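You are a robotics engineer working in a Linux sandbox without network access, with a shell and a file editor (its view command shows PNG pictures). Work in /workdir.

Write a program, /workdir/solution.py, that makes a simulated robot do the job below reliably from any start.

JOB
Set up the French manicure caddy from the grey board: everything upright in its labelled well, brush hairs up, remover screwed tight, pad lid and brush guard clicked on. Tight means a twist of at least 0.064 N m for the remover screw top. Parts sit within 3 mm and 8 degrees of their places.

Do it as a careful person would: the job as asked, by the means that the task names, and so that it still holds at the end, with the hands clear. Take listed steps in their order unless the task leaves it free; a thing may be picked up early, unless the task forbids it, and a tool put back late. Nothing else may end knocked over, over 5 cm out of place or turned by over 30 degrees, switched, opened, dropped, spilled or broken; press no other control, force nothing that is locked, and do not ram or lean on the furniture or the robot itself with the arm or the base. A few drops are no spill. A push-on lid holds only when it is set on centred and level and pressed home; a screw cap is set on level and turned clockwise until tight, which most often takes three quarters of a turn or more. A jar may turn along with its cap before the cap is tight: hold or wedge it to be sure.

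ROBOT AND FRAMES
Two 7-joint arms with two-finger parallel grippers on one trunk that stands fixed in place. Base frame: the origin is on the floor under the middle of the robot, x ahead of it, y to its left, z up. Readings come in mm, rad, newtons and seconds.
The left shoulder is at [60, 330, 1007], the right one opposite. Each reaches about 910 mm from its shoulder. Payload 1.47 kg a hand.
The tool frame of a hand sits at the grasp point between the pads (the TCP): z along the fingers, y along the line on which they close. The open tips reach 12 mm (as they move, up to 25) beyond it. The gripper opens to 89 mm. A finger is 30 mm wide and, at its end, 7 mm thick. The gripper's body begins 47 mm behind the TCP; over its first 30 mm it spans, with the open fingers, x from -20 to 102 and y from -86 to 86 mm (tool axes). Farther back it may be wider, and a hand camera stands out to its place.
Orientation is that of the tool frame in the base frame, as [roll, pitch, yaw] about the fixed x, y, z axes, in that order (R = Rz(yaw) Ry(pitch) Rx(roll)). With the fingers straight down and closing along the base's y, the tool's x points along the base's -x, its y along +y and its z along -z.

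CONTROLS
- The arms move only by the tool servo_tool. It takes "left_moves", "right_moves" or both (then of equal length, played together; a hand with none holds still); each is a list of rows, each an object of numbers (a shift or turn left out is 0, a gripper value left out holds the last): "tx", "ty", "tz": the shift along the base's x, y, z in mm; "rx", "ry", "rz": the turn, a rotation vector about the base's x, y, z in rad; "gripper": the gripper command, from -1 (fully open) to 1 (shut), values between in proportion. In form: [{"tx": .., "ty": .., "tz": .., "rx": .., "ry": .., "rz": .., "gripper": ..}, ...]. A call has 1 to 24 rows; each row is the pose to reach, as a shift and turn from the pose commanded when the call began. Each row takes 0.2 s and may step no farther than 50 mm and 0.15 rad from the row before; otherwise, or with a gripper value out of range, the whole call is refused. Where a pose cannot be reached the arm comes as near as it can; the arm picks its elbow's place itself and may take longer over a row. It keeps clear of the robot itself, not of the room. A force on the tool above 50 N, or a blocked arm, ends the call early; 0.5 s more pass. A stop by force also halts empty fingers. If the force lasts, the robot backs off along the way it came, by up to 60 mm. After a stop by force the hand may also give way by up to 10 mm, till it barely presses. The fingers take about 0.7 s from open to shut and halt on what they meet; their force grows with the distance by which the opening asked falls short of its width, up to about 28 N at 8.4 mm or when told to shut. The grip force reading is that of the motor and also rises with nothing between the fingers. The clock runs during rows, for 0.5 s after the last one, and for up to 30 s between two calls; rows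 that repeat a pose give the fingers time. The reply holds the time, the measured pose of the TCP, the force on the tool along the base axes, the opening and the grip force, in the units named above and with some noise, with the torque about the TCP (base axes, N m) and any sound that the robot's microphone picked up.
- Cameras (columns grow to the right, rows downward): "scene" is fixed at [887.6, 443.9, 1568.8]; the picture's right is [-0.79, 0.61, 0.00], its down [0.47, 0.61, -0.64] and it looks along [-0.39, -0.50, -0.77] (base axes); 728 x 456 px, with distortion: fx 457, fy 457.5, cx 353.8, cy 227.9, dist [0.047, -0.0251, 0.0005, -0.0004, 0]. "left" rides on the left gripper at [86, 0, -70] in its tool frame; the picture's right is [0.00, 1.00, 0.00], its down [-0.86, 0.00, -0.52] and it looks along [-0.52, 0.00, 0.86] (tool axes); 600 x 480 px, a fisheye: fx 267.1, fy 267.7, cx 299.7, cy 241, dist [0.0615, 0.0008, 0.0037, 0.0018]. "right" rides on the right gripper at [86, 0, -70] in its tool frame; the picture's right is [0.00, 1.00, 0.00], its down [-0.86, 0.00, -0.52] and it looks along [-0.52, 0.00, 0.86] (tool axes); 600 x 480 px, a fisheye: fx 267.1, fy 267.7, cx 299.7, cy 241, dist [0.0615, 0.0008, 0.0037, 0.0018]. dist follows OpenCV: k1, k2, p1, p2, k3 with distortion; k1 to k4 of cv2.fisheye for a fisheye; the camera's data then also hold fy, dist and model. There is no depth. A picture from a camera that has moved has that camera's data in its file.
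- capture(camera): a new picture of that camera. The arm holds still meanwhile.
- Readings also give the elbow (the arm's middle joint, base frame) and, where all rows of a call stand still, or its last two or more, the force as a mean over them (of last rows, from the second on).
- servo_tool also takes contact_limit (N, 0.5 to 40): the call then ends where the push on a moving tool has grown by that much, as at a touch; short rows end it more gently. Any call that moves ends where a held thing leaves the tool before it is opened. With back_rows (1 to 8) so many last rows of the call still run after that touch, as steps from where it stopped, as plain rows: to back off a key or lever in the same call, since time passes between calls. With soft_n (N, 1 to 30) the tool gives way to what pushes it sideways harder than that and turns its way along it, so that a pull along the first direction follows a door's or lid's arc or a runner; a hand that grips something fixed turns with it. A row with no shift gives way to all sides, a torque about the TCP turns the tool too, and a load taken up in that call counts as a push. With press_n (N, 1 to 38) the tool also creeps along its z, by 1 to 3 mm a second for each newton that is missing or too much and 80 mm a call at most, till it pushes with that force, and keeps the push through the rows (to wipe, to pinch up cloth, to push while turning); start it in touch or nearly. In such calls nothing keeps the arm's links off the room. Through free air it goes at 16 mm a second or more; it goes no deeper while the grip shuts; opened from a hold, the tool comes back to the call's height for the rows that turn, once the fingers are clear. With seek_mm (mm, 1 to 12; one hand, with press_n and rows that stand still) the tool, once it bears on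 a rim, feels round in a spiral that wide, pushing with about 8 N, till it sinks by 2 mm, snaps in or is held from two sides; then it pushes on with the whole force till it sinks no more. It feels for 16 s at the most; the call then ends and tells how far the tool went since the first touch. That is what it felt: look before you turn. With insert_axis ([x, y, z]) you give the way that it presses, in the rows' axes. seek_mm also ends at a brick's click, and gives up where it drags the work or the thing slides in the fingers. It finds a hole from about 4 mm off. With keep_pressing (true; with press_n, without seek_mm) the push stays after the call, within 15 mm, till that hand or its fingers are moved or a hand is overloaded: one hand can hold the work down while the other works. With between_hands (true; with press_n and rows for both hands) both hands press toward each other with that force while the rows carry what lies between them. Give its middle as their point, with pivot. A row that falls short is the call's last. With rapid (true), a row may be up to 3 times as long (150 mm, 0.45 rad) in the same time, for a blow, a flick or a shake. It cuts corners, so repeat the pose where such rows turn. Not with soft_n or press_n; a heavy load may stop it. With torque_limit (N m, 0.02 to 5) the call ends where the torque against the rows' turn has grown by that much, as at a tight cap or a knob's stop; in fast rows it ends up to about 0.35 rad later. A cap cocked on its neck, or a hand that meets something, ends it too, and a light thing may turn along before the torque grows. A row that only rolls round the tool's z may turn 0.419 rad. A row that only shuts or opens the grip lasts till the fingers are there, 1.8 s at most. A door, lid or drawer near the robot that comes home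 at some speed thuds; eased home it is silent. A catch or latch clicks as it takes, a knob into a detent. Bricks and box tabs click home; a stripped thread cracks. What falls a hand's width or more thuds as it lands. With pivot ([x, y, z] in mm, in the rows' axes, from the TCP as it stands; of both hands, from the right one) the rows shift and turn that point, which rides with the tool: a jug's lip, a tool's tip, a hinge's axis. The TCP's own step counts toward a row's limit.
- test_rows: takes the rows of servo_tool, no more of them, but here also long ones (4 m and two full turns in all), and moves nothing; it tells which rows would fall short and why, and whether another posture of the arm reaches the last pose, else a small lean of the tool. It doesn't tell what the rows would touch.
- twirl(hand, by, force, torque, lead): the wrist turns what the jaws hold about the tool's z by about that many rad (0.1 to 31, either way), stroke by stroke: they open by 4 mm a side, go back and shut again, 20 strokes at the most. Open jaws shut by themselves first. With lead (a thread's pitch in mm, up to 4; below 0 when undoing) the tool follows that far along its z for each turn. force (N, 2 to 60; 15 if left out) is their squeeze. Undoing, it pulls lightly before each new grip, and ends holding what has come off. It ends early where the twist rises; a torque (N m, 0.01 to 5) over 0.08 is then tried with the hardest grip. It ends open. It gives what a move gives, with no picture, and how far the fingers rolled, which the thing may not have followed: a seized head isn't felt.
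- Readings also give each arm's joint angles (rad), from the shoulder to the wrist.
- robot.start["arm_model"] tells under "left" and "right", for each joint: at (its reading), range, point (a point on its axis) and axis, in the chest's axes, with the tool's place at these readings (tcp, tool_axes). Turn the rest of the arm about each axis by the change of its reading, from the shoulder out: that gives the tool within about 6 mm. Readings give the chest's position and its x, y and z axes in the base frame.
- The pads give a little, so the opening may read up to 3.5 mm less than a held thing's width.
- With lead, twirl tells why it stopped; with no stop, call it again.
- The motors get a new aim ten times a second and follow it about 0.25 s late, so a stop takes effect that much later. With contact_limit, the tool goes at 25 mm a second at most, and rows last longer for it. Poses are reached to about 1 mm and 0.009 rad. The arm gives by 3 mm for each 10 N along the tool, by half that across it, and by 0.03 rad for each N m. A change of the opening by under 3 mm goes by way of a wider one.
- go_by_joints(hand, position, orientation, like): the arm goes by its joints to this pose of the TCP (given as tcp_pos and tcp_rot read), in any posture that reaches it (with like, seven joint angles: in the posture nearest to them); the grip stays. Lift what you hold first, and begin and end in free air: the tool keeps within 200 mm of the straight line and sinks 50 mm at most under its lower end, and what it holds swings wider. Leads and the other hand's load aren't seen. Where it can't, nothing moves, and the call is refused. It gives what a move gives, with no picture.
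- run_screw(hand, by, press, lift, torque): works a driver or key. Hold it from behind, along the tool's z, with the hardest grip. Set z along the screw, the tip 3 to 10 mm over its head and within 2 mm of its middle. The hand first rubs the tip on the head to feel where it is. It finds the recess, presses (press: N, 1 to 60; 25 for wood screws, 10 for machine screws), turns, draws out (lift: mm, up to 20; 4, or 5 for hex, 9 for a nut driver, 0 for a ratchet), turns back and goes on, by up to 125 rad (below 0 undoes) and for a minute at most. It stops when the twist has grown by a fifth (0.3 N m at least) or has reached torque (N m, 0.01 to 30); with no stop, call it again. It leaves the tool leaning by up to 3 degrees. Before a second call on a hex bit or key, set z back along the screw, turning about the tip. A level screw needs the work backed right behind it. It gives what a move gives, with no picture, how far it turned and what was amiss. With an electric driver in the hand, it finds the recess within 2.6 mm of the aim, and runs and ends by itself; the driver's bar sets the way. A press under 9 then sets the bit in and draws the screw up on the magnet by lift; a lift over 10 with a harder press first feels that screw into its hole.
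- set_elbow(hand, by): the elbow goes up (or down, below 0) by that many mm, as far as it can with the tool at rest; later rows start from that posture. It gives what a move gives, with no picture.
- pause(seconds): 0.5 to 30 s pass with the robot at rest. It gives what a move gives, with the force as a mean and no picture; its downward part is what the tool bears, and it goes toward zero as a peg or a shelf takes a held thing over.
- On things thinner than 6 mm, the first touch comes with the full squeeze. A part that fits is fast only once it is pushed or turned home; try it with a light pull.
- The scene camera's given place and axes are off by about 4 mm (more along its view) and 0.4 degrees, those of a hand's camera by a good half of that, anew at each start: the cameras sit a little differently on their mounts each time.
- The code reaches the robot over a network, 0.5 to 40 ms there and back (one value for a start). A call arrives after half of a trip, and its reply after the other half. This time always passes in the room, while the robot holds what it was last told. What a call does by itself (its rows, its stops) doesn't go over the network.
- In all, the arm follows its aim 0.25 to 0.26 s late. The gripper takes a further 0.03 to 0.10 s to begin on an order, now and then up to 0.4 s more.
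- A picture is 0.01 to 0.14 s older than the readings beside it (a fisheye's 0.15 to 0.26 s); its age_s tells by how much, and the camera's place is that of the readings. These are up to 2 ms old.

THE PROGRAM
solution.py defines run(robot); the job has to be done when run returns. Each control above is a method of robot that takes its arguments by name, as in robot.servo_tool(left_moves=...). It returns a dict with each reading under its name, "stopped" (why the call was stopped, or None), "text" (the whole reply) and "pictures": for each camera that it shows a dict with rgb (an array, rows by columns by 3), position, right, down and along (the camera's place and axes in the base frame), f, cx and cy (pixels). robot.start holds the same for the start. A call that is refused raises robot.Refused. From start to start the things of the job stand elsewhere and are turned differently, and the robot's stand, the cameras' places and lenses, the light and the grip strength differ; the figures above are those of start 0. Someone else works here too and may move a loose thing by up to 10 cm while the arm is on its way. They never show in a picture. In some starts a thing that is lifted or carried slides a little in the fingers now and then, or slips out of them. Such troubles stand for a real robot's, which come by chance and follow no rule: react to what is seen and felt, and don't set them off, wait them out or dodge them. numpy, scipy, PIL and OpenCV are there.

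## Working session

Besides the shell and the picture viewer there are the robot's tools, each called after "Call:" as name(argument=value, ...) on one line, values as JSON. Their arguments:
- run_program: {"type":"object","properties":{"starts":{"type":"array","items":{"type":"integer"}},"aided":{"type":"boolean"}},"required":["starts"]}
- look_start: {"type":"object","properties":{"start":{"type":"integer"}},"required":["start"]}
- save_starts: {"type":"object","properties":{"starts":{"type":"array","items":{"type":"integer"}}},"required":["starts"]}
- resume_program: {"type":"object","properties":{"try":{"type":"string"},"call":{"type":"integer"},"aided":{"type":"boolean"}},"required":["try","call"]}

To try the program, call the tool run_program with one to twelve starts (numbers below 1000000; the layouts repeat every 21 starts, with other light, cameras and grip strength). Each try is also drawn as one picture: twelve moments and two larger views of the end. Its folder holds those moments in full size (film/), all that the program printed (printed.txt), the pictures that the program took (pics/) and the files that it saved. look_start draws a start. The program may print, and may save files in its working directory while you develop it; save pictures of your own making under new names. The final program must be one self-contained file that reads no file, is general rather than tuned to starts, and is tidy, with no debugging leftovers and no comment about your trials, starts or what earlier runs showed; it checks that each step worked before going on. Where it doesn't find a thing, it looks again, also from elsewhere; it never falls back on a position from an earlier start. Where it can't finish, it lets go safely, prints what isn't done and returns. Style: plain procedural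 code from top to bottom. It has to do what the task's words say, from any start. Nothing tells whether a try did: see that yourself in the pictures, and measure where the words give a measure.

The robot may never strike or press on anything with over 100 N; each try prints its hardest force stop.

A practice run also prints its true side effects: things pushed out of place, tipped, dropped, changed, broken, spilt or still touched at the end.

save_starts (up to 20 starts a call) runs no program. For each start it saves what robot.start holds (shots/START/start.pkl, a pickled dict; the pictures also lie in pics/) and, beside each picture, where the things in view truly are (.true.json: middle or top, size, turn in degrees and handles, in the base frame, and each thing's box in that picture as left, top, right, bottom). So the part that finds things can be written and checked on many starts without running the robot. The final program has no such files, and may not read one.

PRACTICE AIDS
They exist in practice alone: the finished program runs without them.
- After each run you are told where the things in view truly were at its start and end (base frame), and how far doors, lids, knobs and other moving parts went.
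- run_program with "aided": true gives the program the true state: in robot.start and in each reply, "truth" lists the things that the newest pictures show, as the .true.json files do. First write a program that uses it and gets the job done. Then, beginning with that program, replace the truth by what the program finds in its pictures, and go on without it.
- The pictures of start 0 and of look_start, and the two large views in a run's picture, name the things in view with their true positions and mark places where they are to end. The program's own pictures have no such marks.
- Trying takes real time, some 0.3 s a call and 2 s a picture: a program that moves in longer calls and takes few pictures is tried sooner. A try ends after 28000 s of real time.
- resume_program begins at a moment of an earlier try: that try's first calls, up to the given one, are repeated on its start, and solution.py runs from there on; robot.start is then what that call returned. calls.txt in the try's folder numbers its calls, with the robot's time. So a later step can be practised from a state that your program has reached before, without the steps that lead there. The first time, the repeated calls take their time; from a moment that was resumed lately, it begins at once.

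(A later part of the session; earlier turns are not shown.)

```bash
cd /workdir && cat src/50_find.py src/60_move.py
```

```text
# ---------------------------------------------------------------- finding parts

def balance_colours(views):
    """Sets each camera's gain so that the board reads as a neutral grey of 100."""
    board = from_caddy(grid(np.arange(-160, 70, 10), np.r_[-310:-150:10, 160:310:10], [BOARD_Z]).reshape(-1, 3))
    for hand in HANDS:
        colours = [sample(view.image, project(view, board[shows(view, board)])) for view in views if view.hand == hand]
        S.gain[hand] = np.float32(100 / np.median(np.concatenate(colours), axis=0))


def sort_colours(view):
    """Sorts a view's pixels into colour bins, and notes how much each bin speaks for each colour.

    A colour counts for more the rarer it is, on the table and off it.
    """
    red, green, blue = np.moveaxis(view.image * S.gain[view.hand], 2, 0)
    level = (red + green + blue) / 3 + 15
    hues = np.stack([np.log(level / 115), (red - green) / level, (blue - green) / level])
    flat = (grid(*map(np.arange, level.shape))[..., ::-1] - view.centre) / view.focal
    spread = np.linalg.norm(flat, axis=-1, keepdims=True)
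    angle = spread / (1 + view.dist[0] * spread ** 2)
    rays = np.concatenate([unit(flat) * np.sin(angle), np.cos(angle)], -1) @ view.axes.T
    ends = to_caddy(view.eye + rays * (view.eye[2] - S.caddy[2] - TABLE_Z) / np.maximum(-rays[..., 2:], 0.01))
    off_table = (ends[..., 0] < WORK_LOW[0] + 15) | (np.abs(ends[..., 1]) > WORK_HIGH[1] + 80)
    cells = np.int32((hues - HUE_LOW[:, None, None]) / HUE_STEP[:, None, None])
    bins = np.ravel_multi_index((off_table, *cells), (2,) + HUE_BINS, mode="clip")
    counts = np.bincount(bins[view.free > 0], minlength=2 * np.prod(HUE_BINS)).reshape((2,) + HUE_BINS)
    usual = ndimage.gaussian_filter(counts / (counts.sum((1, 2, 3), keepdims=True) + 1), (0, 0.7, 0.7, 0.7)).ravel()
    present, bins = np.unique(bins, return_inverse=True)
    view.bins = np.uint16((bins.reshape(level.shape) + 1) * (view.free > 0))
    view.odds = {None: np.zeros(len(present) + 1, np.float32)}
    for colour in list(COLOURS) + list(MIXED):
        ratio = colour_share(colour)[present % np.prod(HUE_BINS)] / (usual[present] + 2e-6)
        view.odds[colour] = np.float32(np.r_[0, np.minimum(np.log(0.15 + ratio), 2.5)])


@cache
def colour_share(colour):
    """How the pixels of a colour are shared among the bins."""
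    if colour in MIXED:
        return np.mean([colour_share(plain) for plain in MIXED[colour]], axis=0)
    mean, spread = COLOURS[colour]
    hues = HUE_LOW + (grid(*map(np.arange, HUE_BINS)) + 0.5) * HUE_STEP
    share = (1 + (((hues - mean) / spread) ** 2).sum(-1) / 8) ** -5.5
    return (share / share.sum()).ravel()


def bins_at(view, bins, points):
    pixels = np.int32(project(view, points) + 0.5)
    return bins[np.clip(pixels[..., 1], 0, bins.shape[0] - 1), np.clip(pixels[..., 0], 0, bins.shape[1] - 1)]


def unclaimed_bins(view, name):
    """A view's colour bins, blanked where the other known parts are."""
    if not hasattr(view, "bins"):
        sort_colours(view)
    taken = np.zeros(view.bins.shape, np.uint8)
    for other, (foot, axis) in S.places.items():
        if other != name and unit(foot - view.eye) @ view.axes[:, 2] > 0.1:
            ways = heading(np.arange(16) * np.pi / 8)[:, :2] @ np.array(across(axis))
            rings = [project(view, foot + height * axis + (radius + 1.5) * ways) for height, radius in corners(other)]
            for pair in zip(rings, rings[1:]):
                cv2.fillConvexPoly(taken, cv2.convexHull(np.int32(np.concatenate(pair) + 0.5)), 1)
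    return view.bins * (1 - taken)


@cache
def surface_points(name, count=120):
    """Evenly spread points on a part: their coordinates, normals and colours, in its own frame."""
    shape = corners(name)
    runs = np.diff(shape, axis=0)
    steps = (np.arange(50) + 0.5) / 50
    fine = (shape[:-1, None] + runs[:, None] * steps[:, None]).reshape(-1, 2)
    area = np.cumsum(fine[:, 1] * np.repeat(np.linalg.norm(runs, axis=1), 50))
    index = np.searchsorted(area, (np.arange(count) + 0.5) / count * area[-1])
    ways, normals = heading(np.arange(count) * 2.39996), unit(runs[:, ::-1] * [-1, 1])[index // 50]
    return (ways * fine[index, 1:] + UP * fine[index, :1], ways * normals[:, 1:] + UP * normals[:, :1],
            [PROFILES[name][k][2] for k in index // 50])


def colour_match(name, middles, axes, views, bins, count=120):
    """How well the views' colours agree with a part at each of many places."""
    points, normals, colours = surface_points(name, count)
    frames = np.stack([*across(axes), axes], 1)
    points, normals = middles[:, None] + (points - UP * length(name) / 2) @ frames, normals @ frames
    total = np.zeros(len(middles))
    for view, view_bins in zip(views, bins):
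        facing = np.maximum(np.einsum("hpk,hk->hp", normals, unit(view.eye - middles)), 0)
        found = bins_at(view, view_bins, points) * ~behind_caddy(view.eye, points)
        for colour in set(colours):
            chosen = np.array([c == colour for c in colours])
            total += (view.odds[colour][found[:, chosen]] * facing[:, chosen]).sum(1)
    return total * 4 / count / len(views)


def views_of(point, views, most=6):
    """The nearest views that show a point."""
    showing = [view for view in views if shows(view, point[None])[0]]
    return sorted(showing, key=lambda view: np.linalg.norm(view.eye - point))[:most]


def ground(points):
    """The height of the table, the board or the caddy under points."""
    flat = to_caddy(points)[..., :2]
    height = np.where((np.abs(flat - BOARD_MIDDLE) < BOARD_HALF).all(-1), BOARD_Z, TABLE_Z)
    on_caddy = (np.abs(flat) < CADDY_HALF).all(-1)
    if on_caddy.any():
        height[on_caddy] = 0
        for x, y, depth, radius in WELLS.values():
            height[np.hypot(flat[..., 0] - x, flat[..., 1] - y) < radius + 1] = -depth
    return height + S.caddy[2]


def air_under(name, feet, axes):
    """How far a part would sink from each of many places; negative if it is in the ground."""
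    shape = np.vstack([corners(name), (0, corners(name)[1, 1])])
    ways = heading(np.arange(8) * np.pi / 4)
    rings = (shape[:, None, :1] * UP + shape[:, None, 1:] * ways).reshape(-1, 3)
    points = feet[:, None] + rings @ np.stack([*across(axes), axes], 1)
    return (points[..., 2] - ground(points)).min(1)


def match_part(name, middles, axes, views, bins, shift, tilt):
    """Starting from the best of many guesses, the resting place where a part's colours match best."""
    random = np.random.default_rng(0)
    for count in (40, 40, 60, 60, 120, 120, 120):
        air = air_under(name, middles - axes * length(name) / 2, axes)
        middles = middles - UP * (air - np.clip(air, 0, 14 if name == "brush" else 1))[:, None]
        order = np.argsort(-colour_match(name, middles, axes, views, bins, count))
        parents = order[np.arange(70) % min(5, len(order))]
        noise = random.normal(size=(2, 70, 3)) * (np.arange(70) >= 5)[:, None]
        middles, axes = middles[parents] + shift * noise[0], unit(axes[parents] + tilt * noise[1])
        shift, tilt = 0.7 * shift, 0.75 * tilt
    return middles[0] - axes[0] * length(name) / 2, axes[0]


def unsupported(name, place):
    """By how much a part at a place hangs in the air or sinks into the ground."""
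    if name in CLOSURES and CLOSURES[name][0] in S.places:
        if np.linalg.norm(place[0] - goal_of(name)[0]) < overlap(name) + 4:
            return 0.0
    air = air_under(name, place[0][None], place[1][None])[0]
    return max(-air - 2, air - (14 if name == "brush" else 2), 0)


def judge(name, place, views, bins):
    """Fits a part on the edges. Returns its place and how sure that is, from 0 to 1."""
    (foot, axis), support = fit_part(name, place, views)
    match = colour_match(name, (foot + axis * length(name) / 2)[None], axis[None], views, bins)[0]
    amiss = unsupported(name, (foot, axis))
    return (foot, axis), support * np.clip(match, 0.01, 1) ** 0.5 * (0.96 + 0.04 * axis[2]) / (1 + amiss / 20)


def examine(name, place, views, lifts=(0,)):
    """Fits a part near a place, or lifted from there by one of some heights.

    Returns the best place and its merit, which is about 1 for a part that is there.
    """
    bins, fits = [unclaimed_bins(view, name) for view in views], []
    for lift in lifts:
        (foot, axis), support = fit_part(name, (place[0] + lift * UP, place[1]), views, np.array([4, 4, 6]), 0.12)
        match = colour_match(name, (foot + axis * length(name) / 2)[None], axis[None], views, bins)[0]
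        fits.append(((foot, axis), support + 0.4 * np.clip(match, -1, 1) - 0.003 * abs(lift)))
    return max(fits, key=lambda fit: fit[1])


def is_near(place, goal, within=4.5):
    return np.linalg.norm(place[0] - goal[0]) < within and place[1] @ goal[1] > np.cos(0.11)


def seen_home(name, views):
    """Whether the views show a part down in its place."""
    place, merit = examine(name, goal_of(name), views, (0, 5, 10, 15))
    return merit > 0.58 and is_near(place, goal_of(name), 3.5)


def identify(name, point, views, bins):
    """Tries a part standing, leaning, lying and upside down, with its telltale at a point."""
    height = TELLTALE[name][0]
    shift = 2 + np.interp(height, *corners(name)[1:-1].T) / 4
    tilt = min(0.3, 2 * shift / length(name))
    around = heading(np.arange(72) * np.pi / 36)
    leaning, steep = unit(UP + 0.35 * around[::6]), unit(UP + np.vstack([around[::6], 2 * around[3::6]]))
    best = (None, 0.0)
    for ways, play in ((UP[None], 0), (leaning, tilt), (np.vstack([around, steep, -steep]), tilt), (-leaning, tilt)):
        axes = np.tile(ways, (3, 1))
        middles = point + axes * (length(name) / 2 - height + np.repeat([-9, 0, 9], len(ways))[:, None])
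        place = match_part(name, middles, axes, views, bins, shift, play)
        best = max(best, judge(name, place, views, bins), key=lambda result: result[1])
    return best


def search(names, views, low, high):
    """Seeks parts in a box of the caddy's frame, and notes the places of those it finds."""
    cells = from_caddy(grid(*[np.arange(a, b, 3.5) for a, b in zip(low, high)])).astype(np.float32)
    pixels = []
    for view in views:
        pixel = np.int32(project(view, cells) + 0.5)
        index = np.ravel_multi_index((pixel[..., 1], pixel[..., 0]), view.free.shape, mode="clip")
        pixels.append(np.int32(index * (np.linalg.norm(cells - view.eye, axis=-1) < 420)))
    for name in names:
        S.places.pop(name, None)
    for name in names:
        height, colour = TELLTALE[name]
        radius = np.interp(height, *corners(name)[1:-1].T)
        bins = {id(view): unclaimed_bins(view, name) for view in views}
        odds = [view.odds[colour][bins[id(view)].ravel()][index] for view, index in zip(views, pixels)]
        votes = ndimage.gaussian_filter(sum(odds) / (sum(o != 0 for o in odds) + 1.5), min(radius, 14) / 8)
        best = (None, 0.0)
        if S.tries[name] and (name in WELLS or CLOSURES[name][0] in S.places):
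            near = views_of(goal_of(name)[0], views)
            best = (goal_of(name), 1.0) if near and seen_home(name, near) else best
        for _ in range(6):
            peak = cells[np.unravel_index(votes.argmax(), votes.shape)].astype(float)
            if votes.max() < 0.1 or best[1] > 0.55:
                break
            votes[np.linalg.norm(cells - peak, axis=-1) < radius + 14] = 0
            near = views_of(peak, views)
            if len(near) > 1:
                best = max(best, identify(name, peak, near, [bins[id(view)] for view in near]), key=lambda r: r[1])
        S.sure[name] = best[1]
        if best[1] > 0.3:
            S.places[name] = best[0]


# ---------------------------------------------------------------- moving
# A tool's pose is (x, y, z, roll, lean x, lean y): the fingers point down, are rolled about
# the vertical, and then lean toward (lean x, lean y) by the length of that vector.

def rotation_of(poses):
    swing = poses[..., [5, 4, 3]] * [1, -1, 0]
    return turn(swing) @ turn(poses[..., 3:4] * UP) @ FINGERS_DOWN


def pose_of(positions, rotations, near):
    """Poses from positions and rotations, their rolls as close as can be to near."""
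    fingers = rotations[..., 2]
    lean = unit(fingers[..., :2]) * np.arccos(np.clip(-fingers[..., 2:], -1, 1))
    poses = np.concatenate([positions, 0 * lean[..., :1], lean], -1)
    rolled = np.swapaxes(rotation_of(poses), -1, -2) @ rotations
    poses[..., 3] = near + wrap(np.arctan2(rolled[..., 0, 1], rolled[..., 0, 0]) - near)
    return poses


def raised(pose, height):
    return pose + np.array([0, 0, height, 0, 0, 0])


def rolled(pose, angle):
    return pose + np.array([0, 0, 0, angle, 0, 0])


def wrist_of(hand, positions, rotations):
    """Where the wrist is, seen from the shoulder."""
    return positions - 247 * rotations[..., 2] - SHOULDER[hand]


def bearing(vectors):
    return np.arctan2(vectors[..., 1], vectors[..., 0])


def arm_poses(hand, positions, rotations):
    """Poses whose rolls keep the wrist's last joint nearest to its middle."""
    return pose_of(positions, rotations, bearing(wrist_of(hand, positions, rotations)))


def effort(hand, poses):
    """How awkward poses are for an arm; infinite where they are out of its reach."""
    rotations = rotation_of(poses)
    fingers, wrist = rotations[..., 2], wrist_of(hand, poses[:, :3], rotations)
    along = (wrist * fingers).sum(1)
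    span = np.hypot(np.linalg.norm(wrist - along[:, None] * fingers, axis=1) - 76, along)
    roll, outward = np.abs(poses[:, 3] - bearing(wrist)), unit(wrist[:, :2])
    ahead = (poses[:, 4:] * outward).sum(1)
    aside = np.linalg.norm(poses[:, 4:] - ahead[:, None] * outward, axis=1)
    excess = np.maximum([(span - 600) / 35, (170 - wrist[:, 0]) / 25, (roll - 2.3) / 0.4, -1.5 * ahead, 0.5 * aside], 0)
    return np.where((span < 645) & (wrist[:, 0] > 120) & (roll < 3), (excess ** 2).sum(0) + 0.05 * roll ** 2, np.inf)


def call(control, **arguments):
    try:
        reply = getattr(S.robot, control)(**arguments)
    except S.robot.Refused as refusal:
        raise Trouble(f"{control} was refused: {refusal}") from refusal
    S.reply.update(reply)
    return reply


def tool(hand):
    return np.array(S.reply[hand + "_tcp_pos"]), Rotation.from_euler("xyz", S.reply[hand + "_tcp_rot"]).as_matrix()


def measured(hand):
    return pose_of(*tool(hand), S.aim[hand][3])


def opening(hand):
    return S.reply[hand + "_grip_width"]


def line(start, end, step, angle=0.13):
    """Poses that lead from start to end in steps of at most step and angle."""
    change = end - start
    count = max(np.linalg.norm(change[:3]) / step, (abs(change[3]) + np.linalg.norm(change[4:])) / angle, 1)
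    return np.linspace(start, end, int(np.ceil(count)) + 1)[1:]


def rows_for(hand, poses):
    aim = S.aim[hand]
    turns = Rotation.from_matrix(rotation_of(poses) @ rotation_of(aim).T).as_rotvec()
    return [dict(zip(("tx", "ty", "tz", "rx", "ry", "rz"), row.tolist()))
            for row in np.hstack([poses[:, :3] - aim[:3], turns])]


def play(hand, poses, width=None, **options):
    """Moves through poses. Returns whether a limit in the options ended that early."""
    for first in range(0, len(poses), 22):
        part, start = poses[first:first + 22], S.aim[hand]
        rows = rows_for(hand, part)
        if width is not None:
            rows[0]["gripper"] = float(np.clip(1 - 2 * width / FULLY_OPEN, -1, 1))
        reply = call("servo_tool", **{hand + "_moves": rows}, **options)
        stop, short = reply["stopped"] or "", "out of reach" in reply["text"]
        S.snapped |= "snap" in reply["text"] or "click" in reply["text"]
        if "row's line" in stop:
            way = unit(part[-1, :3] - start[:3])
            S.aim[hand] = np.r_[start[:3] + way * (way @ (tool(hand)[0] - start[:3])), part[-1, 3:]]
        elif stop or short or "press_n" in options:
            passed = part[np.argmin(np.linalg.norm(rotation_of(part) - tool(hand)[1], axis=(1, 2)))]
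            S.aim[hand] = pose_of(*tool(hand), passed[3])
        else:
            S.aim[hand] = part[-1]
        if short or "left the tool" in stop or (stop and not options):
            raise Trouble(f"the {hand} arm was stopped: {stop or 'out of reach'}")
        if stop:
            return True
    return False


def move(hand, pose, step=20.0, angle=0.13, **options):
    return play(hand, line(S.aim[hand], pose, step, angle), **options)


def set_opening(hand, width):
    play(hand, S.aim[hand][None], width)


def creep(hand, pose):
    """Goes slowly to a pose, making up for how far the tool is now off its aim."""
    S.aim[hand] = S.aim[hand] + 0.7 * (measured(hand) - S.aim[hand])
    return move(hand, pose, 4.0, contact_limit=5)


def capture(hand):
    picture = call("capture", camera=hand)["pictures"][hand]
    return make_view(picture, hand, {side: tool(side) for side in HANDS}, {side: opening(side) for side in HANDS})


def look(hand):
    """A view taken once the arm has come to rest."""
    play(hand, S.aim[hand][None])
    return capture(hand)


# ---------------------------------------------------------------- keeping clear

@cache
def gripper_points(*widths):
    """Points on the gripper at these openings, in the tool frame."""
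    boxes = [box for width in widths for box in gripper_boxes(width)[:6]] + gripper_boxes(max(widths))[6:]
    return np.float32(np.vstack([box_points(box, 5 if box[5] > -15 else 9 if box[4] > -130 else 14) for box in boxes]))


def part_points(name, place, count):
    foot, axis = place
    points = surface_points(name, count)[0] * ([1.1, 1.1, 1] if name in STAGES[0] else 1)
    return foot + points @ np.stack([*across(axis), axis])


def map_cells(points):
    cells = np.int32((points[..., :2] - MAP_LOW) / MAP_STEP)
    last = np.int32((MAP_HIGH - MAP_LOW) / MAP_STEP) - 1
    return np.clip(cells[..., 0], 0, last[0]), np.clip(cells[..., 1], 0, last[1])


def map_points():
    return grid(*[np.arange(low + MAP_STEP / 2, high, MAP_STEP) for low, high in zip(MAP_LOW, MAP_HIGH)], [0])[:, :, 0]


def height_map(leave_out=()):
    """The height of what stands on the table, grown sideways by each of the MARGINS.

    Beyond the work area, where other things are kept, a wall is assumed. With the smallest
    margin it gives way around the parts that are left out.
    """
    points = map_points()
    x, y, _ = np.moveaxis(to_caddy(points), 2, 0)
    heights = np.where((np.abs(x - BOARD_MIDDLE[0]) < BOARD_HALF[0]) & (np.abs(y) < BOARD_HALF[1]), BOARD_Z, TABLE_Z)
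    heights[(np.abs(x) < CADDY_HALF[0]) & (np.abs(y) < CADDY_HALF[1])] = 0
    for at_x, at_y, half_x, half_y, top in FIXTURES:
        heights[(np.abs(x - at_x) < half_x) & (np.abs(y - at_y) < half_y)] = top
    heights = np.float32(heights + S.caddy[2] + 1)
    for name in set(S.places) - set(leave_out):
        skin = part_points(name, S.places[name], 5000)
        np.maximum.at(heights, map_cells(skin), skin[:, 2] + 4)
    beyond = np.maximum(x - 80, np.abs(y) - WORK_HIGH[1])
    wall = np.float32(np.select([x > 240, beyond > 25, beyond > 0], [150, 45, 15], 0) + S.caddy[2] + TABLE_Z)
    layers = [np.maximum(heights, wall) for _ in MARGINS]
    for name in set(leave_out) & set(S.places):
        around = np.linalg.norm((points - middle_of(name))[..., :2], axis=-1) < 70
        layers[0][around] = heights[around]
    discs = [cv2.getStructuringElement(cv2.MORPH_ELLIPSE, (int(2 * m / MAP_STEP) + 1,) * 2) for m in MARGINS]
    return np.stack([cv2.dilate(layer, disc) for layer, disc in zip(layers, discs)], -1)


def depth_in(heights, poses, points):
    """How far the tool would have to rise from each pose for its points to clear each map."""
    world = np.float32(poses[:, None, :3]) + points @ np.float32(np.swapaxes(rotation_of(poses), 1, 2))
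    return (heights[map_cells(world)] - world[..., 2:]).max(1)


def travel(hand, pose, width=None):
    """Goes to a pose, rising over what is in the way; ends above it if it is too near to things."""
    points, step, floor = gripper_points(round(opening(hand)), round(width or opening(hand))), 44.0, 90
    leave_out = ()
    if S.load and S.load.hand == hand:
        points, step, floor = np.vstack([points, part_points(S.load.name, S.load.hold, 600)]), 24.0, TABLE_Z
        leave_out = (S.load.name,)
    heights = np.maximum(height_map(leave_out)[..., -1:], S.caddy[2] + floor - 20)
    way = np.vstack([S.aim[hand], line(S.aim[hand], pose, step)])
    fine = np.linspace(way[0], way[-1], 4 * len(way) - 3)
    needed = ndimage.maximum_filter1d(fine[:, 2] + depth_in(heights, fine, points)[:, 0] + 20, 9)[::4]
    needed = np.minimum(np.maximum.accumulate(needed), np.maximum.accumulate(needed[::-1])[::-1])
    way[:, 2] = np.maximum(way[:, 2], needed)
    lift = [way[0]] * (2 if way[0, 2] > S.aim[hand][2] + 1 else 0)
    stations = [S.aim[hand]] + lift + list(way[1:])
    play(hand, np.vstack([line(start, end, step + 1, 0.135) for start, end in zip(stations, stations[1:])]), width)


def joints(hand):
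    return np.array(S.reply[hand + "_joint angles"])


def arm_at(hand, angles):
    """At these joint angles: the joints' points and then the TCP, the joints' axes, the tool's rotation."""
    model = S.model[hand]
    rotation, shift, points, axes = np.eye(3), S.chest, [], []
    for axis, point, step in zip(model["axis"], model["point"], turn(model["axis"] * (angles - model["at"])[:, None])):
        points.append(rotation @ point + shift)
        axes.append(rotation @ axis)
        shift, rotation = shift + rotation @ (point - step @ point), rotation @ step
    return np.array(points + [rotation @ model["tcp"] + shift]), np.array(axes), rotation @ model["tool_axes"].T


def link_points(points, axes):
    """Points along the middle of an arm's links, from the shoulder to behind the gripper."""
    shoulder, upper_arm, elbow, wrist = points[[1, 2, 3, 5]]
    forearm = wrist + axes[4] * ((elbow - wrist) @ axes[4])
    flange = points[6] + axes[6] * ((wrist - points[6]) @ axes[6])
    return np.vstack([np.linspace(shoulder, upper_arm, 5), elbow, np.linspace(forearm, wrist, 7), flange])


def foresee(hand, poses):
    """The joint angles and link points along poses, the joints turning as little as they can.

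    The lists end early at a pose that is out of reach.
    """
    angles, track, links = joints(hand), [], []
    low, high = S.model[hand]["range"].T
    for position, rotation in zip(poses[:, :3], rotation_of(poses)):
        for _ in range(3):
            points, axes, now = arm_at(hand, angles)
            miss = np.r_[(position - points[-1]) / 1000, np.cross(now.T, rotation.T).sum(0) / 2]
            slopes = np.vstack([np.cross(axes, points[-1] - points[:-1]).T / 1000, axes.T])
            angles = angles + slopes.T @ np.linalg.solve(slopes @ slopes.T + 1e-4 * np.eye(6), miss)
        if np.linalg.norm(miss) > 0.003 or np.minimum(angles - low, high - angles).min() < 0.05:
            break
        track.append(angles)
        links.append(link_points(points, axes))
    return track, links


def table_top(heights):
    """The top of a height map, for finding distances."""
    points = map_points()
    points[..., 2] = heights[..., -1]
    return cKDTree(points[::5, ::5].reshape(-1, 3))


def strain(hand, stations, top):
    """How hard it is for an arm to go through stations from where it is.

    It is infinite if the arm cannot, or if it comes too near to the table's top or the robot itself.
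    """
    poses = np.vstack([line(start, end, 40) for start, end in zip([S.aim[hand]] + stations, stations)])
    track, links = foresee(hand, poses)
    if len(track) < len(poses):
        return np.inf
    low, high = S.model[hand]["range"].T
    spare = np.minimum(track - low, high - track).min()
    swing = np.abs(np.diff([joints(hand)] + track, axis=0)).max()
    points, axes, _ = arm_at(OTHER[hand], joints(OTHER[hand]))
    body = cKDTree(np.vstack([MAST, link_points(points, axes), np.linspace(points[6], points[7], 4)]))
    links = np.vstack(links)
    gap = min(top.query(links, distance_upper_bound=130)[0].min() - 85, body.query(links)[0].min() - 150)
    if gap < 0 or swing > 0.8:
        return np.inf
    return np.square(np.maximum([(0.4 - spare) / 0.2, (swing - 0.3) / 0.15, (30 - gap) / 20], 0)).sum()


def reachable(hand, stations):
    """Whether the robot's own test lets an arm go through stations from where it is."""
    path = np.vstack([line(start, end, 400, 0.9) for start, end in zip([S.aim[hand]] + stations, stations)])
    try:
        return "every row is in reach" in call("test_rows", **{hand + "_moves": rows_for(hand, path[:24])})["text"]
    except Trouble:
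        return False


def home_pose(hand):
    return np.array([330, 420 * SIDE[hand], 1030, 0.3 * SIDE[hand], 0, 0])


def park(hand):
    """Takes an arm to its side, and back into the posture that it first had there."""
    home, risen = home_pose(hand), raised(S.aim[hand], max(1030 - S.aim[hand][2], 0))
    if np.linalg.norm(S.aim[hand] - home) < 5:
        return
    try:
        if S.caddy is None:
            move(hand, home, 45)
        elif np.isfinite(strain(hand, [raised(S.aim[hand], 30), home], table_top(height_map()))):
            travel(hand, home)
        else:
            move(hand, risen)
    except Trouble as trouble:
        print(trouble)
    posture = S.posture.setdefault(hand, joints(hand))
    if np.abs(joints(hand) - posture).max() > 0.3 or np.linalg.norm(S.aim[hand] - home) > 5:
        call("go_by_joints", hand=hand, position=home[:3].tolist(), like=posture.tolist(),
             orientation=Rotation.from_matrix(rotation_of(home)).as_euler("xyz").tolist())
        S.aim[hand] = pose_of(*tool(hand), home[3])
```

```bash
cd /workdir && cat src/70_plan.py src/80_look.py
```

```text
# ---------------------------------------------------------------- planning grips
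# A hold is a part's place in the frame of the tool that grips it.

def goal_of(name):
    """The place where a part belongs."""
    if name in WELLS:
        x, y, depth, _ = WELLS[name]
        return from_caddy([x, y, -depth]), UP
    host, height, _ = CLOSURES[name]
    foot, axis = S.places[host]
    return foot + height * axis, axis


def overlap(name):
    """How deep a part goes into its well, or over what it closes."""
    return WELLS[name][2] if name in WELLS else length(CLOSURES[name][0]) - CLOSURES[name][1]


def foot_grip(name):
    """A grip near a part's foot, for when it has fallen over: the height, and the width there."""
    height = max(length(name) - GRIPS[name][0], 2)
    return height, round(2 * np.interp(height + 8, *corners(name)[1:-1].T))


def hold_for(grip, pitch, overshoot):
    """The hold with the fingers pitched against the axis, their tips overshooting the grip."""
    height, girth = grip
    axis = np.array([np.sin(pitch), 0, -np.cos(pitch)])
    return (finger_reach(girth) - overshoot) * UP - height * axis, axis


def holding(pose, hold, place):
    """The pose nearest to a pose at which a part in this hold is at a place."""
    rotation = rotation_of(pose)
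    for _ in range(2):
        rotation = turn(np.cross(rotation @ hold[1], place[1])) @ rotation
    return pose_of(place[0] - rotation @ hold[0], rotation, pose[3])


def grip_poses(way, place, heights, hands, lift):
    """For each hand, the best poses that hold a part at a place in one way, with their costs.

    The part may be spun about its axis at will. The open fingers must be able to come
    straight down, and the arm must also reach lift higher.
    """
    name, hold, width = way.name, way.hold, way.width
    first, second = across(place[1])
    sides = heading(np.arange(36) * np.pi / 18)[:, :2] @ np.stack([first, second])
    frames = np.stack([np.cross(sides, place[1]), sides, np.tile(place[1], (36, 1))], -1)
    forward = unit(np.cross([0, 1, 0], hold[1]))
    rotations = frames @ np.stack([forward, np.cross(hold[1], forward), hold[1]])
    rotations = rotations[rotations[:, 2, 2] < 0.02]
    if not len(rotations):
        return {}
    positions = place[0] - rotations @ hold[0]
    poses = {hand: arm_poses(hand, positions, rotations) for hand in hands}
    costs = {hand: np.maximum(effort(hand, poses[hand]), effort(hand, raised(poses[hand], lift))) for hand in hands}
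    kept = np.isfinite(np.min(list(costs.values()), axis=0))
    if not kept.any():
        return {}
    tried, points = poses[hands[0]][kept], gripper_points(width, way.girth)
    clear = (depth_in(heights, tried, points) < 0).sum(1)
    skin = part_points(name, hold, 600)
    sweep = np.swapaxes(rotations[kept], 1, 2)[:, None, :, 2] * np.arange(0, 60, 4)[:, None]
    passing = skin[None, None] - sweep[:, :, None]
    for box in np.reshape(gripper_boxes(width - 3), (-1, 3, 2)):
        if box[2, 1] > passing[..., 2].min():
            clear[((passing > box[:, 0]) & (passing < box[:, 1])).all(-1).any((1, 2))] = 0
    crowding = np.full(len(kept), np.inf)
    crowding[kept] = np.array([np.inf, 3, 1.2, 0.3, 0])[clear] + 3 * rotations[kept, 2, 1] ** 2
    totals = {hand: costs[hand] + crowding for hand in hands}
    return {hand: [(total[k], poses[hand][k]) for k in np.argsort(total)[::2] if np.isfinite(total[k])]
            for hand, total in totals.items()}


def aside_of(hand, pose):
    """A second pose from which to look at what is under the fingers."""
    return min((rolled(pose, angle) for angle in (1.1, -1.1)), key=lambda other: effort(hand, other[None])[0])


def route_of(plan):
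    """The stations through which a plan takes its arm."""
    over_pick, over_put = (raised(pose, max(S.caddy[2] + 120 - pose[2], 55)) for pose in (plan.pick, plan.put))
    return [aside_of(plan.hand, over_pick), over_pick, plan.pick, over_pick, over_put, plan.put, over_put]


def balked(pick):
    """What it costs that grips like this one were stopped by something before."""
    alike = [np.linalg.norm(pick[:3] - other[:3]) < 15 and abs(rotation_of(pick)[:, 1] @ rotation_of(other)[:, 1]) > 0.85
             for other in S.balked]
    return 4 * sum(alike)


def plans_with(way, goals, pick_heights, put_heights):
    """Plans that take a part to one of the goals, holding it in one way; the cheapest first."""
    picks = grip_poses(way, S.places[way.name], pick_heights, HANDS, 70)
    for hand in picks:
        picks[hand] = sorted(((cost + balked(pick), pick) for cost, pick in picks[hand]), key=lambda item: item[0])
    hands, plans = [hand for hand in picks if picks[hand]], []
    for goal in goals if hands else ():
        for hand, puts in grip_poses(way, goal, put_heights, hands, 50).items():
            plans += [SimpleNamespace(**vars(way), hand=hand, pick=pick, put=put, goal=goal,
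                                      cost=way.basic + pick_cost + put_cost)
                      for (pick_cost, pick), (put_cost, put) in product(picks[hand][:2], puts)]
    return sorted(plans, key=lambda plan: plan.cost)


def ways_to_hold(name, purpose):
    """The ways in which a part may be held for a purpose, the most natural first."""
    grips, pitches = [GRIPS[name]], [0, 12, 24, 36, 48, 60, 70, 80, 90]
    if purpose == "home":
        pitches = [0] if name in ("screw top", "pad lid") else pitches
    elif S.places[name][1][2] < 0.9:
        grips.append(foot_grip(name))
        pitches += [105, 120, 135, 150, 160, 170] if purpose == "lie" else []
    ways = [SimpleNamespace(name=name, purpose=purpose, hold=hold_for(grip, np.radians(pitch), overshoot),
                            girth=grip[1], width=grip[1] + gap, sink=3.5 * (overshoot < 1),
                            basic=DETOURS[purpose][0] + rank + pitch / 40 + shallow + narrow)
            for (rank, grip), pitch in product(enumerate(grips), pitches)
            for overshoot, shallow in ((10, 0), (5, 0.5), (2.5, 2), (0.5, 4))
            for gap, narrow in ((18, 0), (10, 0.7))]
    return sorted(ways, key=lambda way: way.basic)


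def cheapest_plan(name, purpose, goals, limit):
    """The cheapest plan below a limit that takes a part to one of the goals, or None."""
    at_pick = height_map((name,))
    at_goal = at_pick - DETOURS[purpose][1]
    if purpose == "home" and name in CLOSURES:
        at_goal = height_map((name, CLOSURES[name][0]))
        at_pick = at_goal if is_seated(name) else at_pick
    best, strains, top = None, {}, table_top(at_pick)
    for way in ways_to_hold(name, purpose):
        if way.basic > limit:
            break
        for plan in plans_with(way, goals, at_pick, at_goal)[:40]:
            if plan.cost > limit:
                break
            key = (plan.hand, *np.round(np.r_[plan.pick[3:], plan.put[3:], plan.put[:2] / 500], 1))
            if key not in strains:
                strains[key] = strain(plan.hand, route_of(plan), top)
            plan.cost += strains[key]
            if plan.cost < limit and reachable(plan.hand, route_of(plan)):
                best, limit = plan, plan.cost - 0.15
    return best


def free_spots(name, axis, count):
    """Roomy places on the board, within the reach of both hands, where a part can rest along an axis."""
    heights = height_map((name,))[..., 0]
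    room = ndimage.distance_transform_edt(np.abs(heights - S.caddy[2] - BOARD_Z - 1) < 1) * MAP_STEP
    spots = from_caddy(grid(np.arange(-150, 60, 10), np.arange(-300, 301, 10), [BOARD_Z]).reshape(-1, 3))
    feet = spots - axis * length(name) / 2
    feet -= UP * air_under(name, feet, np.tile(axis, (len(feet), 1)))[:, None]
    spine = feet[:, None] + np.linspace(0, length(name), 9)[:, None] * axis
    spare = room[map_cells(spine)].min(1) - corners(name)[:, 1].max()
    above = np.tile(FINGERS_DOWN, (len(spots), 1, 1))
    costs = sum(np.minimum(effort(hand, arm_poses(hand, spots + 130 * UP, above)), 4) for hand in HANDS)
    costs += np.where(spare > 4, np.linalg.norm(spots - middle_of(name), axis=1) / 400 - np.minimum(spare, 30) / 10, np.inf)
    chosen = []
    while len(chosen) < count and np.isfinite(costs.min()):
        chosen.append((feet[costs.argmin()], axis))
        costs[np.linalg.norm(feet - chosen[-1][0], axis=1) < 60] = np.inf
    return chosen


def best_plan(name, limit):
    """The cheapest plan below a limit that takes a part home, or else to where it is easier to take from."""
    best = cheapest_plan(name, "home", [goal_of(name)], limit)
    detours = {} if name == "brush" else {"stand": [(UP, 4)]}
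    if S.places[name][1][2] < 0.9:
        detours["lie"] = [(axis, 2) for axis in heading(np.array([-1.2, -0.4, 0.4, 1.2]))]
    for purpose, choices in detours.items():
        limit = best.cost if best else limit
        if limit > DETOURS[purpose][0] + 2 and purpose not in S.detours[name]:
            goals = [goal for axis, count in choices for goal in free_spots(name, axis, count)]
            best = cheapest_plan(name, purpose, goals, limit) or best
    return best


# ---------------------------------------------------------------- looking

def camera_pose(hand, eye, roll, tilt):
    """The pose that puts a hand's camera at an eye, with the fingers tilted toward the camera's side.

    Near the body the tilt is lessened, and far away the eye is drawn in.
    """
    for _ in range(40):
        pose = np.r_[0, 0, 0, roll, tilt * heading(roll)[:2]]
        pose[:3] = eye - rotation_of(pose) @ CAMERA_AT
        if effort(hand, pose[None])[0] < 1.2:
            break
        if wrist_of(hand, pose[:3], rotation_of(pose))[0] < 170:
            tilt -= 0.05
        else:
            eye = eye - 8 * unit((eye - SHOULDER[hand]) * [1, 1, 0])
    return pose


def find_caddy():
    """Finds the caddy from high above. Returns the views that show it."""
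    for x, y in ((470, 200), (400, 120), (560, 280)):
        views = []
        for hand in HANDS:
            move(hand, camera_pose(hand, np.array([x, y * SIDE[hand], 1150]), 0.0, 0.55), 45)
            views.append(look(hand))
        caddy, match = max(map(spot_caddy, views), key=lambda result: result[1])
        if match > 0.5:
            S.caddy = caddy
            if fit_caddy(views, np.array([10, 10, 20, 0.1]), (8, 8, 6, 3)) > 0.3:
                return views
            S.caddy = None
    raise Trouble("the caddy was not found")


def views_from(hand, eyes):
    """Views from eyes (a point in the caddy's frame, a roll and a tilt), as far as the arm gets there."""
    views, top = [], table_top(height_map())
    for eye, roll, tilt in eyes:
        pose = camera_pose(hand, from_caddy(eye), roll, tilt)
        if not np.isfinite(strain(hand, [pose], top)):
            park(hand)
        if np.isfinite(strain(hand, [pose], top)):
            travel(hand, pose, FULLY_OPEN)
            views.append(look(hand))
    return views


def caddy_views(hand):
    """Views of the caddy with the hand turned in many ways, from which its camera is calibrated."""
    away = bearing(S.caddy - np.r_[SHOULDER[hand], 0])
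    around = [(190 * UP + 86 * heading(roll), roll, 0.0) for roll in away + np.array([-1.5, 0, 1.5]) * SIDE[hand]]
    return views_from(hand, around + [((-70, 0, 234), away / 2, 0.545), ((-150, 0, 214), away, 0.95)])


def side_views(hand, eyes):
    views = views_from(hand, [((x, y * SIDE[hand], 224), 0.0, tilt) for x, y, tilt in eyes])
    park(hand)
    return views


def first_survey():
    """Finds the caddy, calibrates the cameras on it and finds the parts."""
    views, sides = find_caddy(), []
    park("left")
    for hand in HANDS[::-1]:
        views += caddy_views(hand)
        park(hand)
        sides += side_views(hand, FIRST_EYES)
    views += sides
    if fit_caddy(views, np.array([5, 5, 5, 0.05]), (8, 6, 3, 2, 2), np.array([0.5, 0.5, 0.5, 1, 1, 1])) < 0.5:
        raise Trouble("the caddy could not be measured")
    for view in views:
        mount_camera(view, S.mount[view.hand])
    balance_colours(views[2:])
    search(list(PROFILES), sides, WORK_LOW, WORK_HIGH)


def seek(names, near):
    """Looks for lost parts, first on the side where they were last seen, then everywhere and from elsewhere."""
    x, y, _ = to_caddy(near)
    hands, views = HANDS[::1 if y > 0 else -1], []
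    wider = WORK_LOW - [0, 90, 0], WORK_HIGH + [max(20, x), 90, 40]
    for (eyes, box), hand in product(((FIRST_EYES, (WORK_LOW, WORK_HIGH)), (SECOND_EYES, wider)), hands):
        names = [name for name in names if name not in S.places or S.sure[name] < 0.5]
        if names:
            views += side_views(hand, eyes)
            search(names, views, *box)


def inspect_caddy():
    """Looks the caddy over, and forgets the parts that it does not show in their places."""
    views = [view for hand in HANDS for view in side_views(hand, CADDY_EYES)]
    closed = [CLOSURES[name][0] for name in CLOSURES if is_home(name)]
    for name in [name for name in PROFILES if is_home(name) and name not in closed]:
        if not seen_home(name, views):
            print(f"the {name} is no longer in its place")
            forget(name)


def visible(name, view):
    """The share of a part's outline that a view shows."""
    points = part_outline(name, S.places[name], view.eye)[0]
    others = {other: place for other, place in S.places.items() if other != name}
    return np.mean(shows(view, points) & ~hidden(view.eye, points, others))


def check_neighbours(view):
    """Forgets the loose parts that a view should show and does not."""
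    gone = [name for name in S.places
            if not is_home(name) and np.linalg.norm(middle_of(name) - view.eye) < 260 and visible(name, view) > 0.5
            and examine(name, S.places[name], [view])[1] < 0.38]
    for name in gone:
        forget(name)
    if gone:
        raise Trouble(f"not where it was: {', '.join(gone)}")


def refit(name, views):
    """Refines a part's place. One that stands on level ground is taken as upright."""
    place = fit_part(name, S.places[name], views)[0]
    under = ground(place[0] + corners(name)[1, 1] * heading(np.arange(8) * np.pi / 4))
    if place[1][2] > 0.996 and np.ptp(under) < 1 and abs(under[0] - place[0][2]) < 3 and name != "brush":
        place = fit_part(name, (np.r_[place[0][:2], under[0]], UP), views, np.array([4, 4, 0.1]), 0.001, (3, 2))[0]
    S.places[name] = place


def watch(hand, target, holder):
    """Brings a hand to where its camera sees a point across the other hand's camera.

    Returns whether such a place was found.
    """
    ways = heading(np.arange(24) * np.pi / 12)
    sights = unit(ways[:, None] + np.array([0.5, 0.9])[:, None] * UP).reshape(-1, 3)
    others = {name: place for name, place in S.places.items() if name != S.load.name}
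    position, rotation = tool(holder)
    body = cKDTree(position + gripper_points(round(opening(holder))) @ rotation.T)
    rim = target + (corners(S.load.name)[1, 1] + 1) * ways[::3] + 3 * UP
    wanted = 0.85 if S.load.name == "screw top" else 0.4
    poses, costs = [], []
    for sight, distance in product(sights, (190, 240)):
        eye = target + distance * sight
        covered = hidden(eye, rim, others, 0.5).mean() + (body.query(np.linspace(target + 30 * sight, eye, 20))[0].min() < 8)
        tried = np.array([np.r_[0, 0, 0, roll, -lean * unit(sight[:2])]
                          for roll in np.arange(12) * np.pi / 6 for lean in (0.1, 0.4, 0.7, 1.0)])
        rotations = rotation_of(tried)
        tried = arm_poses(hand, eye - rotations @ CAMERA_AT, rotations)
        off_centre = np.arccos(np.clip(rotations @ [-0.26, 0, 0.965] @ -sight, -1, 1))
        squint = abs(unit(sight[:2]) @ unit(np.cross(rotation[:, 1], UP))[:2])
        poses.append(tried)
        costs.append(effort(hand, tried) + (off_centre / 0.55) ** 4 + 4 * covered + 4 * (squint - wanted) ** 2
                     + distance / 150 + sight[2])
    poses, costs = np.vstack(poses), np.concatenate(costs)
    heights, points = height_map()[..., -1:], gripper_points(20)
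    top = table_top(heights)
    for pose in poses[np.argsort(costs)[:min(300, (costs < 9).sum())]]:
        apart = body.query(pose[:3] + points[::5] @ rotation_of(pose).T, distance_upper_bound=45)[0].min() > 40
        route = [raised(pose, 50), pose]
        if (apart and depth_in(heights, pose[None], points)[0, 0] < -15
                and strain(hand, route, top) < 1.5 and reachable(hand, route)):
            travel(hand, pose, 20)
            move(hand, pose)
            return True
    return False


def joint_views(hands):
    """A view from each of these hands, brought into line with the others by the caddy in it."""
    views = [capture(hand) for hand in hands]
    fit_caddy(views, np.array([1, 1, 0.5, 0.003]), (3, 2))
    caddy = S.caddy
    for view in views:
        fit_caddy([view], np.array([0.5, 0.5, 0.3, 0.0001]), (2,))
        view.eye, S.caddy = view.eye - (S.caddy - caddy)[:3], caddy
    return views
```

```bash
cd /workdir && cat src/90_job.py
```

```text
# ---------------------------------------------------------------- handling parts

def carried(hand):
    """Where the part in a hand is."""
    position, rotation = tool(hand)
    return position + rotation @ S.load.hold[0], rotation @ S.load.hold[1]


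def in_hand(hand, place):
    """The hold of a part at a place, given that the fingers centre it between them."""
    position, rotation = tool(hand)
    return (place[0] - position) @ rotation * [1, 0, 1], unit(place[1] @ rotation * [1, 0, 1])


def is_home(name):
    if name in CLOSURES and not (name in S.fastened and is_home(CLOSURES[name][0])):
        return False
    return name in S.places and is_near(S.places[name], goal_of(name))


def is_seated(name):
    """Whether a closure rests on what it closes, fastened or not."""
    on_host = name in CLOSURES and CLOSURES[name][0] in S.places
    return on_host and is_near(S.places[name], goal_of(name), CLOSURES[name][2] + 2)


def forget(name):
    S.last_seen, S.detours[name] = S.places.pop(name)[0], set()


def lose(name, why):
    forget(name)
    raise Trouble(f"the {name} {why}")


def is_gripped():
    return -4.5 < opening(S.load.hand) - S.load.girth < 3.5


def check_grip():
    if not is_gripped():
        raise Trouble(f"the fingers did not hold the {S.load.name}")


def pick_up(plan):
    """Looks at a part from two sides, then grips it."""
    name, hand = plan.name, plan.hand
    expected, above, views = middle_of(name), raised(plan.pick, 50), []
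    for pose in (aside_of(hand, above), above):
        travel(hand, pose, plan.width)
        views.append(look(hand))
        check_neighbours(views[-1])
    if examine(name, S.places[name], views)[1] < 0.55:
        lose(name, "is not where it was")
    refit(name, views)
    if np.linalg.norm(middle_of(name) - expected) > 4:
        raise Trouble(f"the {name} is a little off where it was")
    pose = holding(plan.pick, plan.hold, S.places[name])
    if move(hand, raised(pose, 45)) or creep(hand, raised(pose, 22)) or creep(hand, raised(pose, -plan.sink)):
        if S.aim[hand][2] - pose[2] > 4:
            S.balked.append(pose)
            lose(name, "was not free to be gripped")
        move(hand, raised(S.aim[hand], 1.2))
    set_opening(hand, 0)
    S.fastened.discard(name)
    S.load = SimpleNamespace(name=name, hand=hand, hold=in_hand(hand, S.places[name]), width=plan.width,
                             girth=plan.girth, pick=S.aim[hand])
    check_grip()


def measure_hold(hands):
    """Measures how the part sits in the fingers of the first of the hands that look; it may have slid."""
    name, hand = S.load.name, hands[0]
    S.places[name] = carried(hand)
    views = joint_views(hands)
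    place, merit = examine(name, S.places[name], views, (0, -5, -10, -15, 5, 10))
    if merit > 0.45:
        S.places[name] = place
        position, rotation = tool(hand)
        S.load.hold = (place[0] - position) @ rotation, place[1] @ rotation
    if name in CLOSURES:
        refit(CLOSURES[name][0], views)


def height_left(hand, goal):
    return (carried(hand)[0] - goal[0]) @ goal[1]


def lower(hand, goal, depth):
    """Lowers the held part to a goal, through a fit of some depth, until it touches."""
    for height in (depth + 9, depth + 3, -4, -12):
        if creep(hand, holding(S.aim[hand], S.load.hold, (goal[0] + height * goal[1], goal[1]))):
            break


def fit_in(plan, hands):
    """Sets the held part into its well, or onto what it closes."""
    name, hand = plan.name, plan.hand
    seat = CLOSURES[name][2] if name in CLOSURES else 0
    for attempt in range(3):
        move(hand, holding(S.aim[hand], S.load.hold, (goal_of(name)[0] + (overlap(name) + 16) * UP, UP)), 8, contact_limit=5)
        play(hand, S.aim[hand][None])
        check_grip()
        measure_hold(hands)
        goal = goal_of(name)
        lower(hand, goal, overlap(name))
        if height_left(hand, goal) > seat + 3.5 and (attempt or name not in ("brush", "brush guard")):
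            play(hand, np.tile(S.aim[hand], (2, 1)), press_n=5, seek_mm=3, insert_axis=[0, 0, -1])
            creep(hand, raised(S.aim[hand], -max(height_left(hand, goal), 0) - 3))
        if height_left(hand, goal) < seat + 3.5:
            return
    raise Trouble(f"the {name} did not go in")


def click_on(hand, name):
    """Presses the held lid or guard home."""
    for force in (14, 18, 23):
        move(hand, raised(S.aim[hand], -22), 1.0, contact_limit=force)
        if S.snapped:
            return
    raise Trouble(f"the {name} did not click")


def straighten_brush(hand):
    """Leads the brush upright in its well by the guard that is on it."""
    relax(hand)
    S.places["brush"] = goal_of("brush")
    foot = np.r_[S.places["brush"][0][:2], carried(hand)[0][2]]
    creep(hand, holding(S.aim[hand], S.load.hold, (foot, UP)))


def twist_holds(hand):
    """Turns on a little past the end of the thread. Returns whether the twist is well above tight."""
    twists = [0.0]
    for force in (14, 14, 16, 16, 18, 18):
        if move(hand, rolled(S.aim[hand], -0.09), angle=0.03, press_n=force, torque_limit=2 * TIGHT):
            return True
        twists.append(S.reply[hand + "_moment"][2])
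        if np.mean(twists[-2:]) > 1.5 * TIGHT:
            return True
    return False


def screw_tight(hand):
    """Turns the held top clockwise, stroke by stroke, pressing the bottle down against turning along."""
    name = "screw top"
    middle = S.aim[hand][3] - SIDE[hand] * joints(hand)[6]
    foot, left = goal_of(name)[0], np.clip(height_left(hand, goal_of(name)), 0, CLOSURES[name][2])
    for force in (10, 10, 10, 12, 14, 16):
        start, stopped = S.aim[hand][3], False
        while S.aim[hand][3] > middle - 2.1 and not stopped:
            end = rolled(S.aim[hand], max(-2.4, middle - 2.2 - S.aim[hand][3]))
            stopped = move(hand, end, angle=0.3, press_n=force, torque_limit=1.5 * TIGHT)
        left -= THREAD_PITCH * (start - S.aim[hand][3]) / (2 * np.pi)
        print(f"stroke left {left:.1f} stopped {stopped}")
        if (left < 2 if stopped else left < -1.5) and twist_holds(hand):
            return
        relax(hand)
        set_opening(hand, S.load.width)
        S.load.hold = hold_for(GRIPS[name], 0, 9)
        again = holding(np.r_[S.aim[hand][:3], middle + 2.4, 0, 0], S.load.hold, (foot + max(left, 0) * UP, UP))
        move(hand, np.r_[again[:3], S.aim[hand][3], 0, 0])
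        while S.aim[hand][3] < again[3] - 0.01:
            move(hand, rolled(S.aim[hand], min(2.5, again[3] - S.aim[hand][3])), angle=0.4)
        creep(hand, again)
        set_opening(hand, 0)
        check_grip()
    raise Trouble("the screw top did not get tight")


def relax(hand):
    """Takes a downward push off the tool."""
    push = S.reply[hand + "_force"][2]
    if push > 3:
        move(hand, raised(S.aim[hand], 0.65 * push))
        S.aim[hand] = measured(hand)


def let_go():
    """Takes the push off the held part, opens the fingers and lifts them clear of it."""
    name, hand = S.load.name, S.load.hand
    S.places[name] = carried(hand)
    relax(hand)
    set_opening(hand, max(S.load.width, opening(hand) + 8))
    S.load = None
    move(hand, raised(S.aim[hand], 20), 7)
    move(hand, raised(S.aim[hand], 35))


def carry_over(plan):
    """Lifts the gripped part and brings it over its goal. Returns the hands whose cameras see it there."""
    name, hand = plan.name, plan.hand
    depth = overlap(name) if plan.purpose == "home" else 0
    move(hand, raised(S.aim[hand], 12), 4)
    check_grip()
    travel(hand, raised(holding(plan.put, S.load.hold, plan.goal), depth + 22))
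    check_grip()
    S.places[name] = carried(hand)
    return [hand, OTHER[hand]] if watch(OTHER[hand], plan.goal[0] + (depth + 8) * UP, hand) else [hand]


def check_result(plan, hands):
    """Looks whether the part that was let go stands where it was put."""
    name, home = plan.name, plan.purpose == "home"
    play(plan.hand, S.aim[plan.hand][None])
    views = joint_views(hands)
    S.places[name] = goal_of(name) if home else plan.goal
    if home and name == "brush guard":
        refit("brush", views)
    if not (seen_home(name, views) if home else examine(name, plan.goal, views)[1] > 0.58):
        lose(name, "is not where it was put")
    refit(name, views)


def put_home(plan):
    """Takes the gripped part to its place and fastens it if it is a closure. Returns the hands that see it."""
    name, hand, hands = plan.name, plan.hand, [plan.hand]
    S.snapped = False
    if not (name == "screw top" and is_seated(name)):
        hands = carry_over(plan)
        fit_in(plan, hands)
    if name == "screw top":
        park(OTHER[hand])
        hands = [hand]
        screw_tight(hand)
    elif name in CLOSURES:
        click_on(hand, name)
    if name == "brush guard":
        straighten_brush(hand)
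    S.fastened.add(name)
    return hands


def carry_out(plan):
    """Takes a part where a plan says, and checks the result."""
    pick_up(plan)
    if plan.purpose == "home":
        hands = put_home(plan)
    else:
        hands = carry_over(plan)
        measure_hold(hands)
        lower(plan.hand, plan.goal, 0)
        S.detours[plan.name].add(plan.purpose)
    let_go()
    check_result(plan, hands)
    for hand in (OTHER[plan.hand], plan.hand):
        park(hand)


def free_hand():
    """Puts the held part back where it was picked up, or else straight down, and lets go of it."""
    name, hand = S.load.name, S.load.hand
    S.places[name] = carried(hand)
    if is_gripped() and not (name == "screw top" and is_seated(name)):
        with suppress(Trouble):
            park(OTHER[hand])
            travel(hand, raised(S.load.pick, 25))
        with suppress(Trouble):
            move(hand, raised(S.aim[hand], S.caddy[2] + TABLE_Z - carried(hand)[0][2] - 12), 4, contact_limit=4)
    with suppress(Trouble):
        let_go()
    forget(name)
    S.load = None


def recover():
    """After a step that failed, frees the hand that was at work and takes both arms out of the way."""
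    if S.load:
        free_hand()
    for hand in sorted(HANDS, key=lambda side: abs(S.aim[side][1] - home_pose(side)[1])):
        park(hand)


# ---------------------------------------------------------------- the job

def next_plan():
    """The next thing to do: the easiest of the first stage that has something that can be done."""
    for stage in STAGES:
        best = None
        for name in stage:
            ready = name in S.places and (name in WELLS or is_home(CLOSURES[name][0]))
            if ready and not is_home(name) and S.tries[name] < 8 and (best is None or best.cost > 1.5):
                best = best_plan(name, best.cost if best else 25) or best
        if best:
            return best
    return None


def work():
    """Sets up part after part, seeking those that get lost, until a last look finds nothing more to do."""
    searches, inspected = dict.fromkeys(PROFILES, 0), False
    for _ in range(80):
        try:
            lost = [name for name in PROFILES if name not in S.places and searches[name] < 2]
            if lost:
                seek(lost, S.last_seen)
                searches.update({name: 0 if name in S.places else searches[name] + 1 for name in lost})
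            plan = next_plan()
            if plan:
                print(f"{plan.name}: {plan.hand} hand, {'to its place' if plan.purpose == 'home' else 'to a free spot'}")
                S.tries[plan.name] += 1
                inspected = False
                carry_out(plan)
            elif inspected:
                return
            else:
                inspect_caddy()
                inspected = True
        except Trouble as trouble:
            print(trouble)
            recover()


def run(robot):
    S.robot, S.reply, S.caddy, S.load, S.snapped = robot, dict(robot.start), None, None, False
    S.chest = np.array(robot.start["chest position"])
    S.model = {hand: {key: np.array(value) for key, value in robot.start["arm_model"][hand].items()} for hand in HANDS}
    S.mount = {hand: np.zeros(6) for hand in HANDS}
    S.places, S.sure, S.gain, S.aim, S.posture, S.fastened = {}, {}, {}, {}, {}, set()
    S.detours = {name: set() for name in PROFILES}
    S.tries, S.last_seen, S.balked = dict.fromkeys(PROFILES, 0), np.zeros(3), []
    for hand in HANDS:
        roll = bearing(wrist_of(hand, *tool(hand))) + SIDE[hand] * joints(hand)[6]
        S.aim[hand] = pose_of(*tool(hand), roll)
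    try:
        for hand in HANDS:
            park(hand)
        first_survey()
        work()
    except Trouble as trouble:
        print(trouble)
    with suppress(Trouble):
        recover()
    left = [name for name in PROFILES if not is_home(name)]
    print("Not done: " + ", ".join(left) if left else "The caddy is set up.")
```

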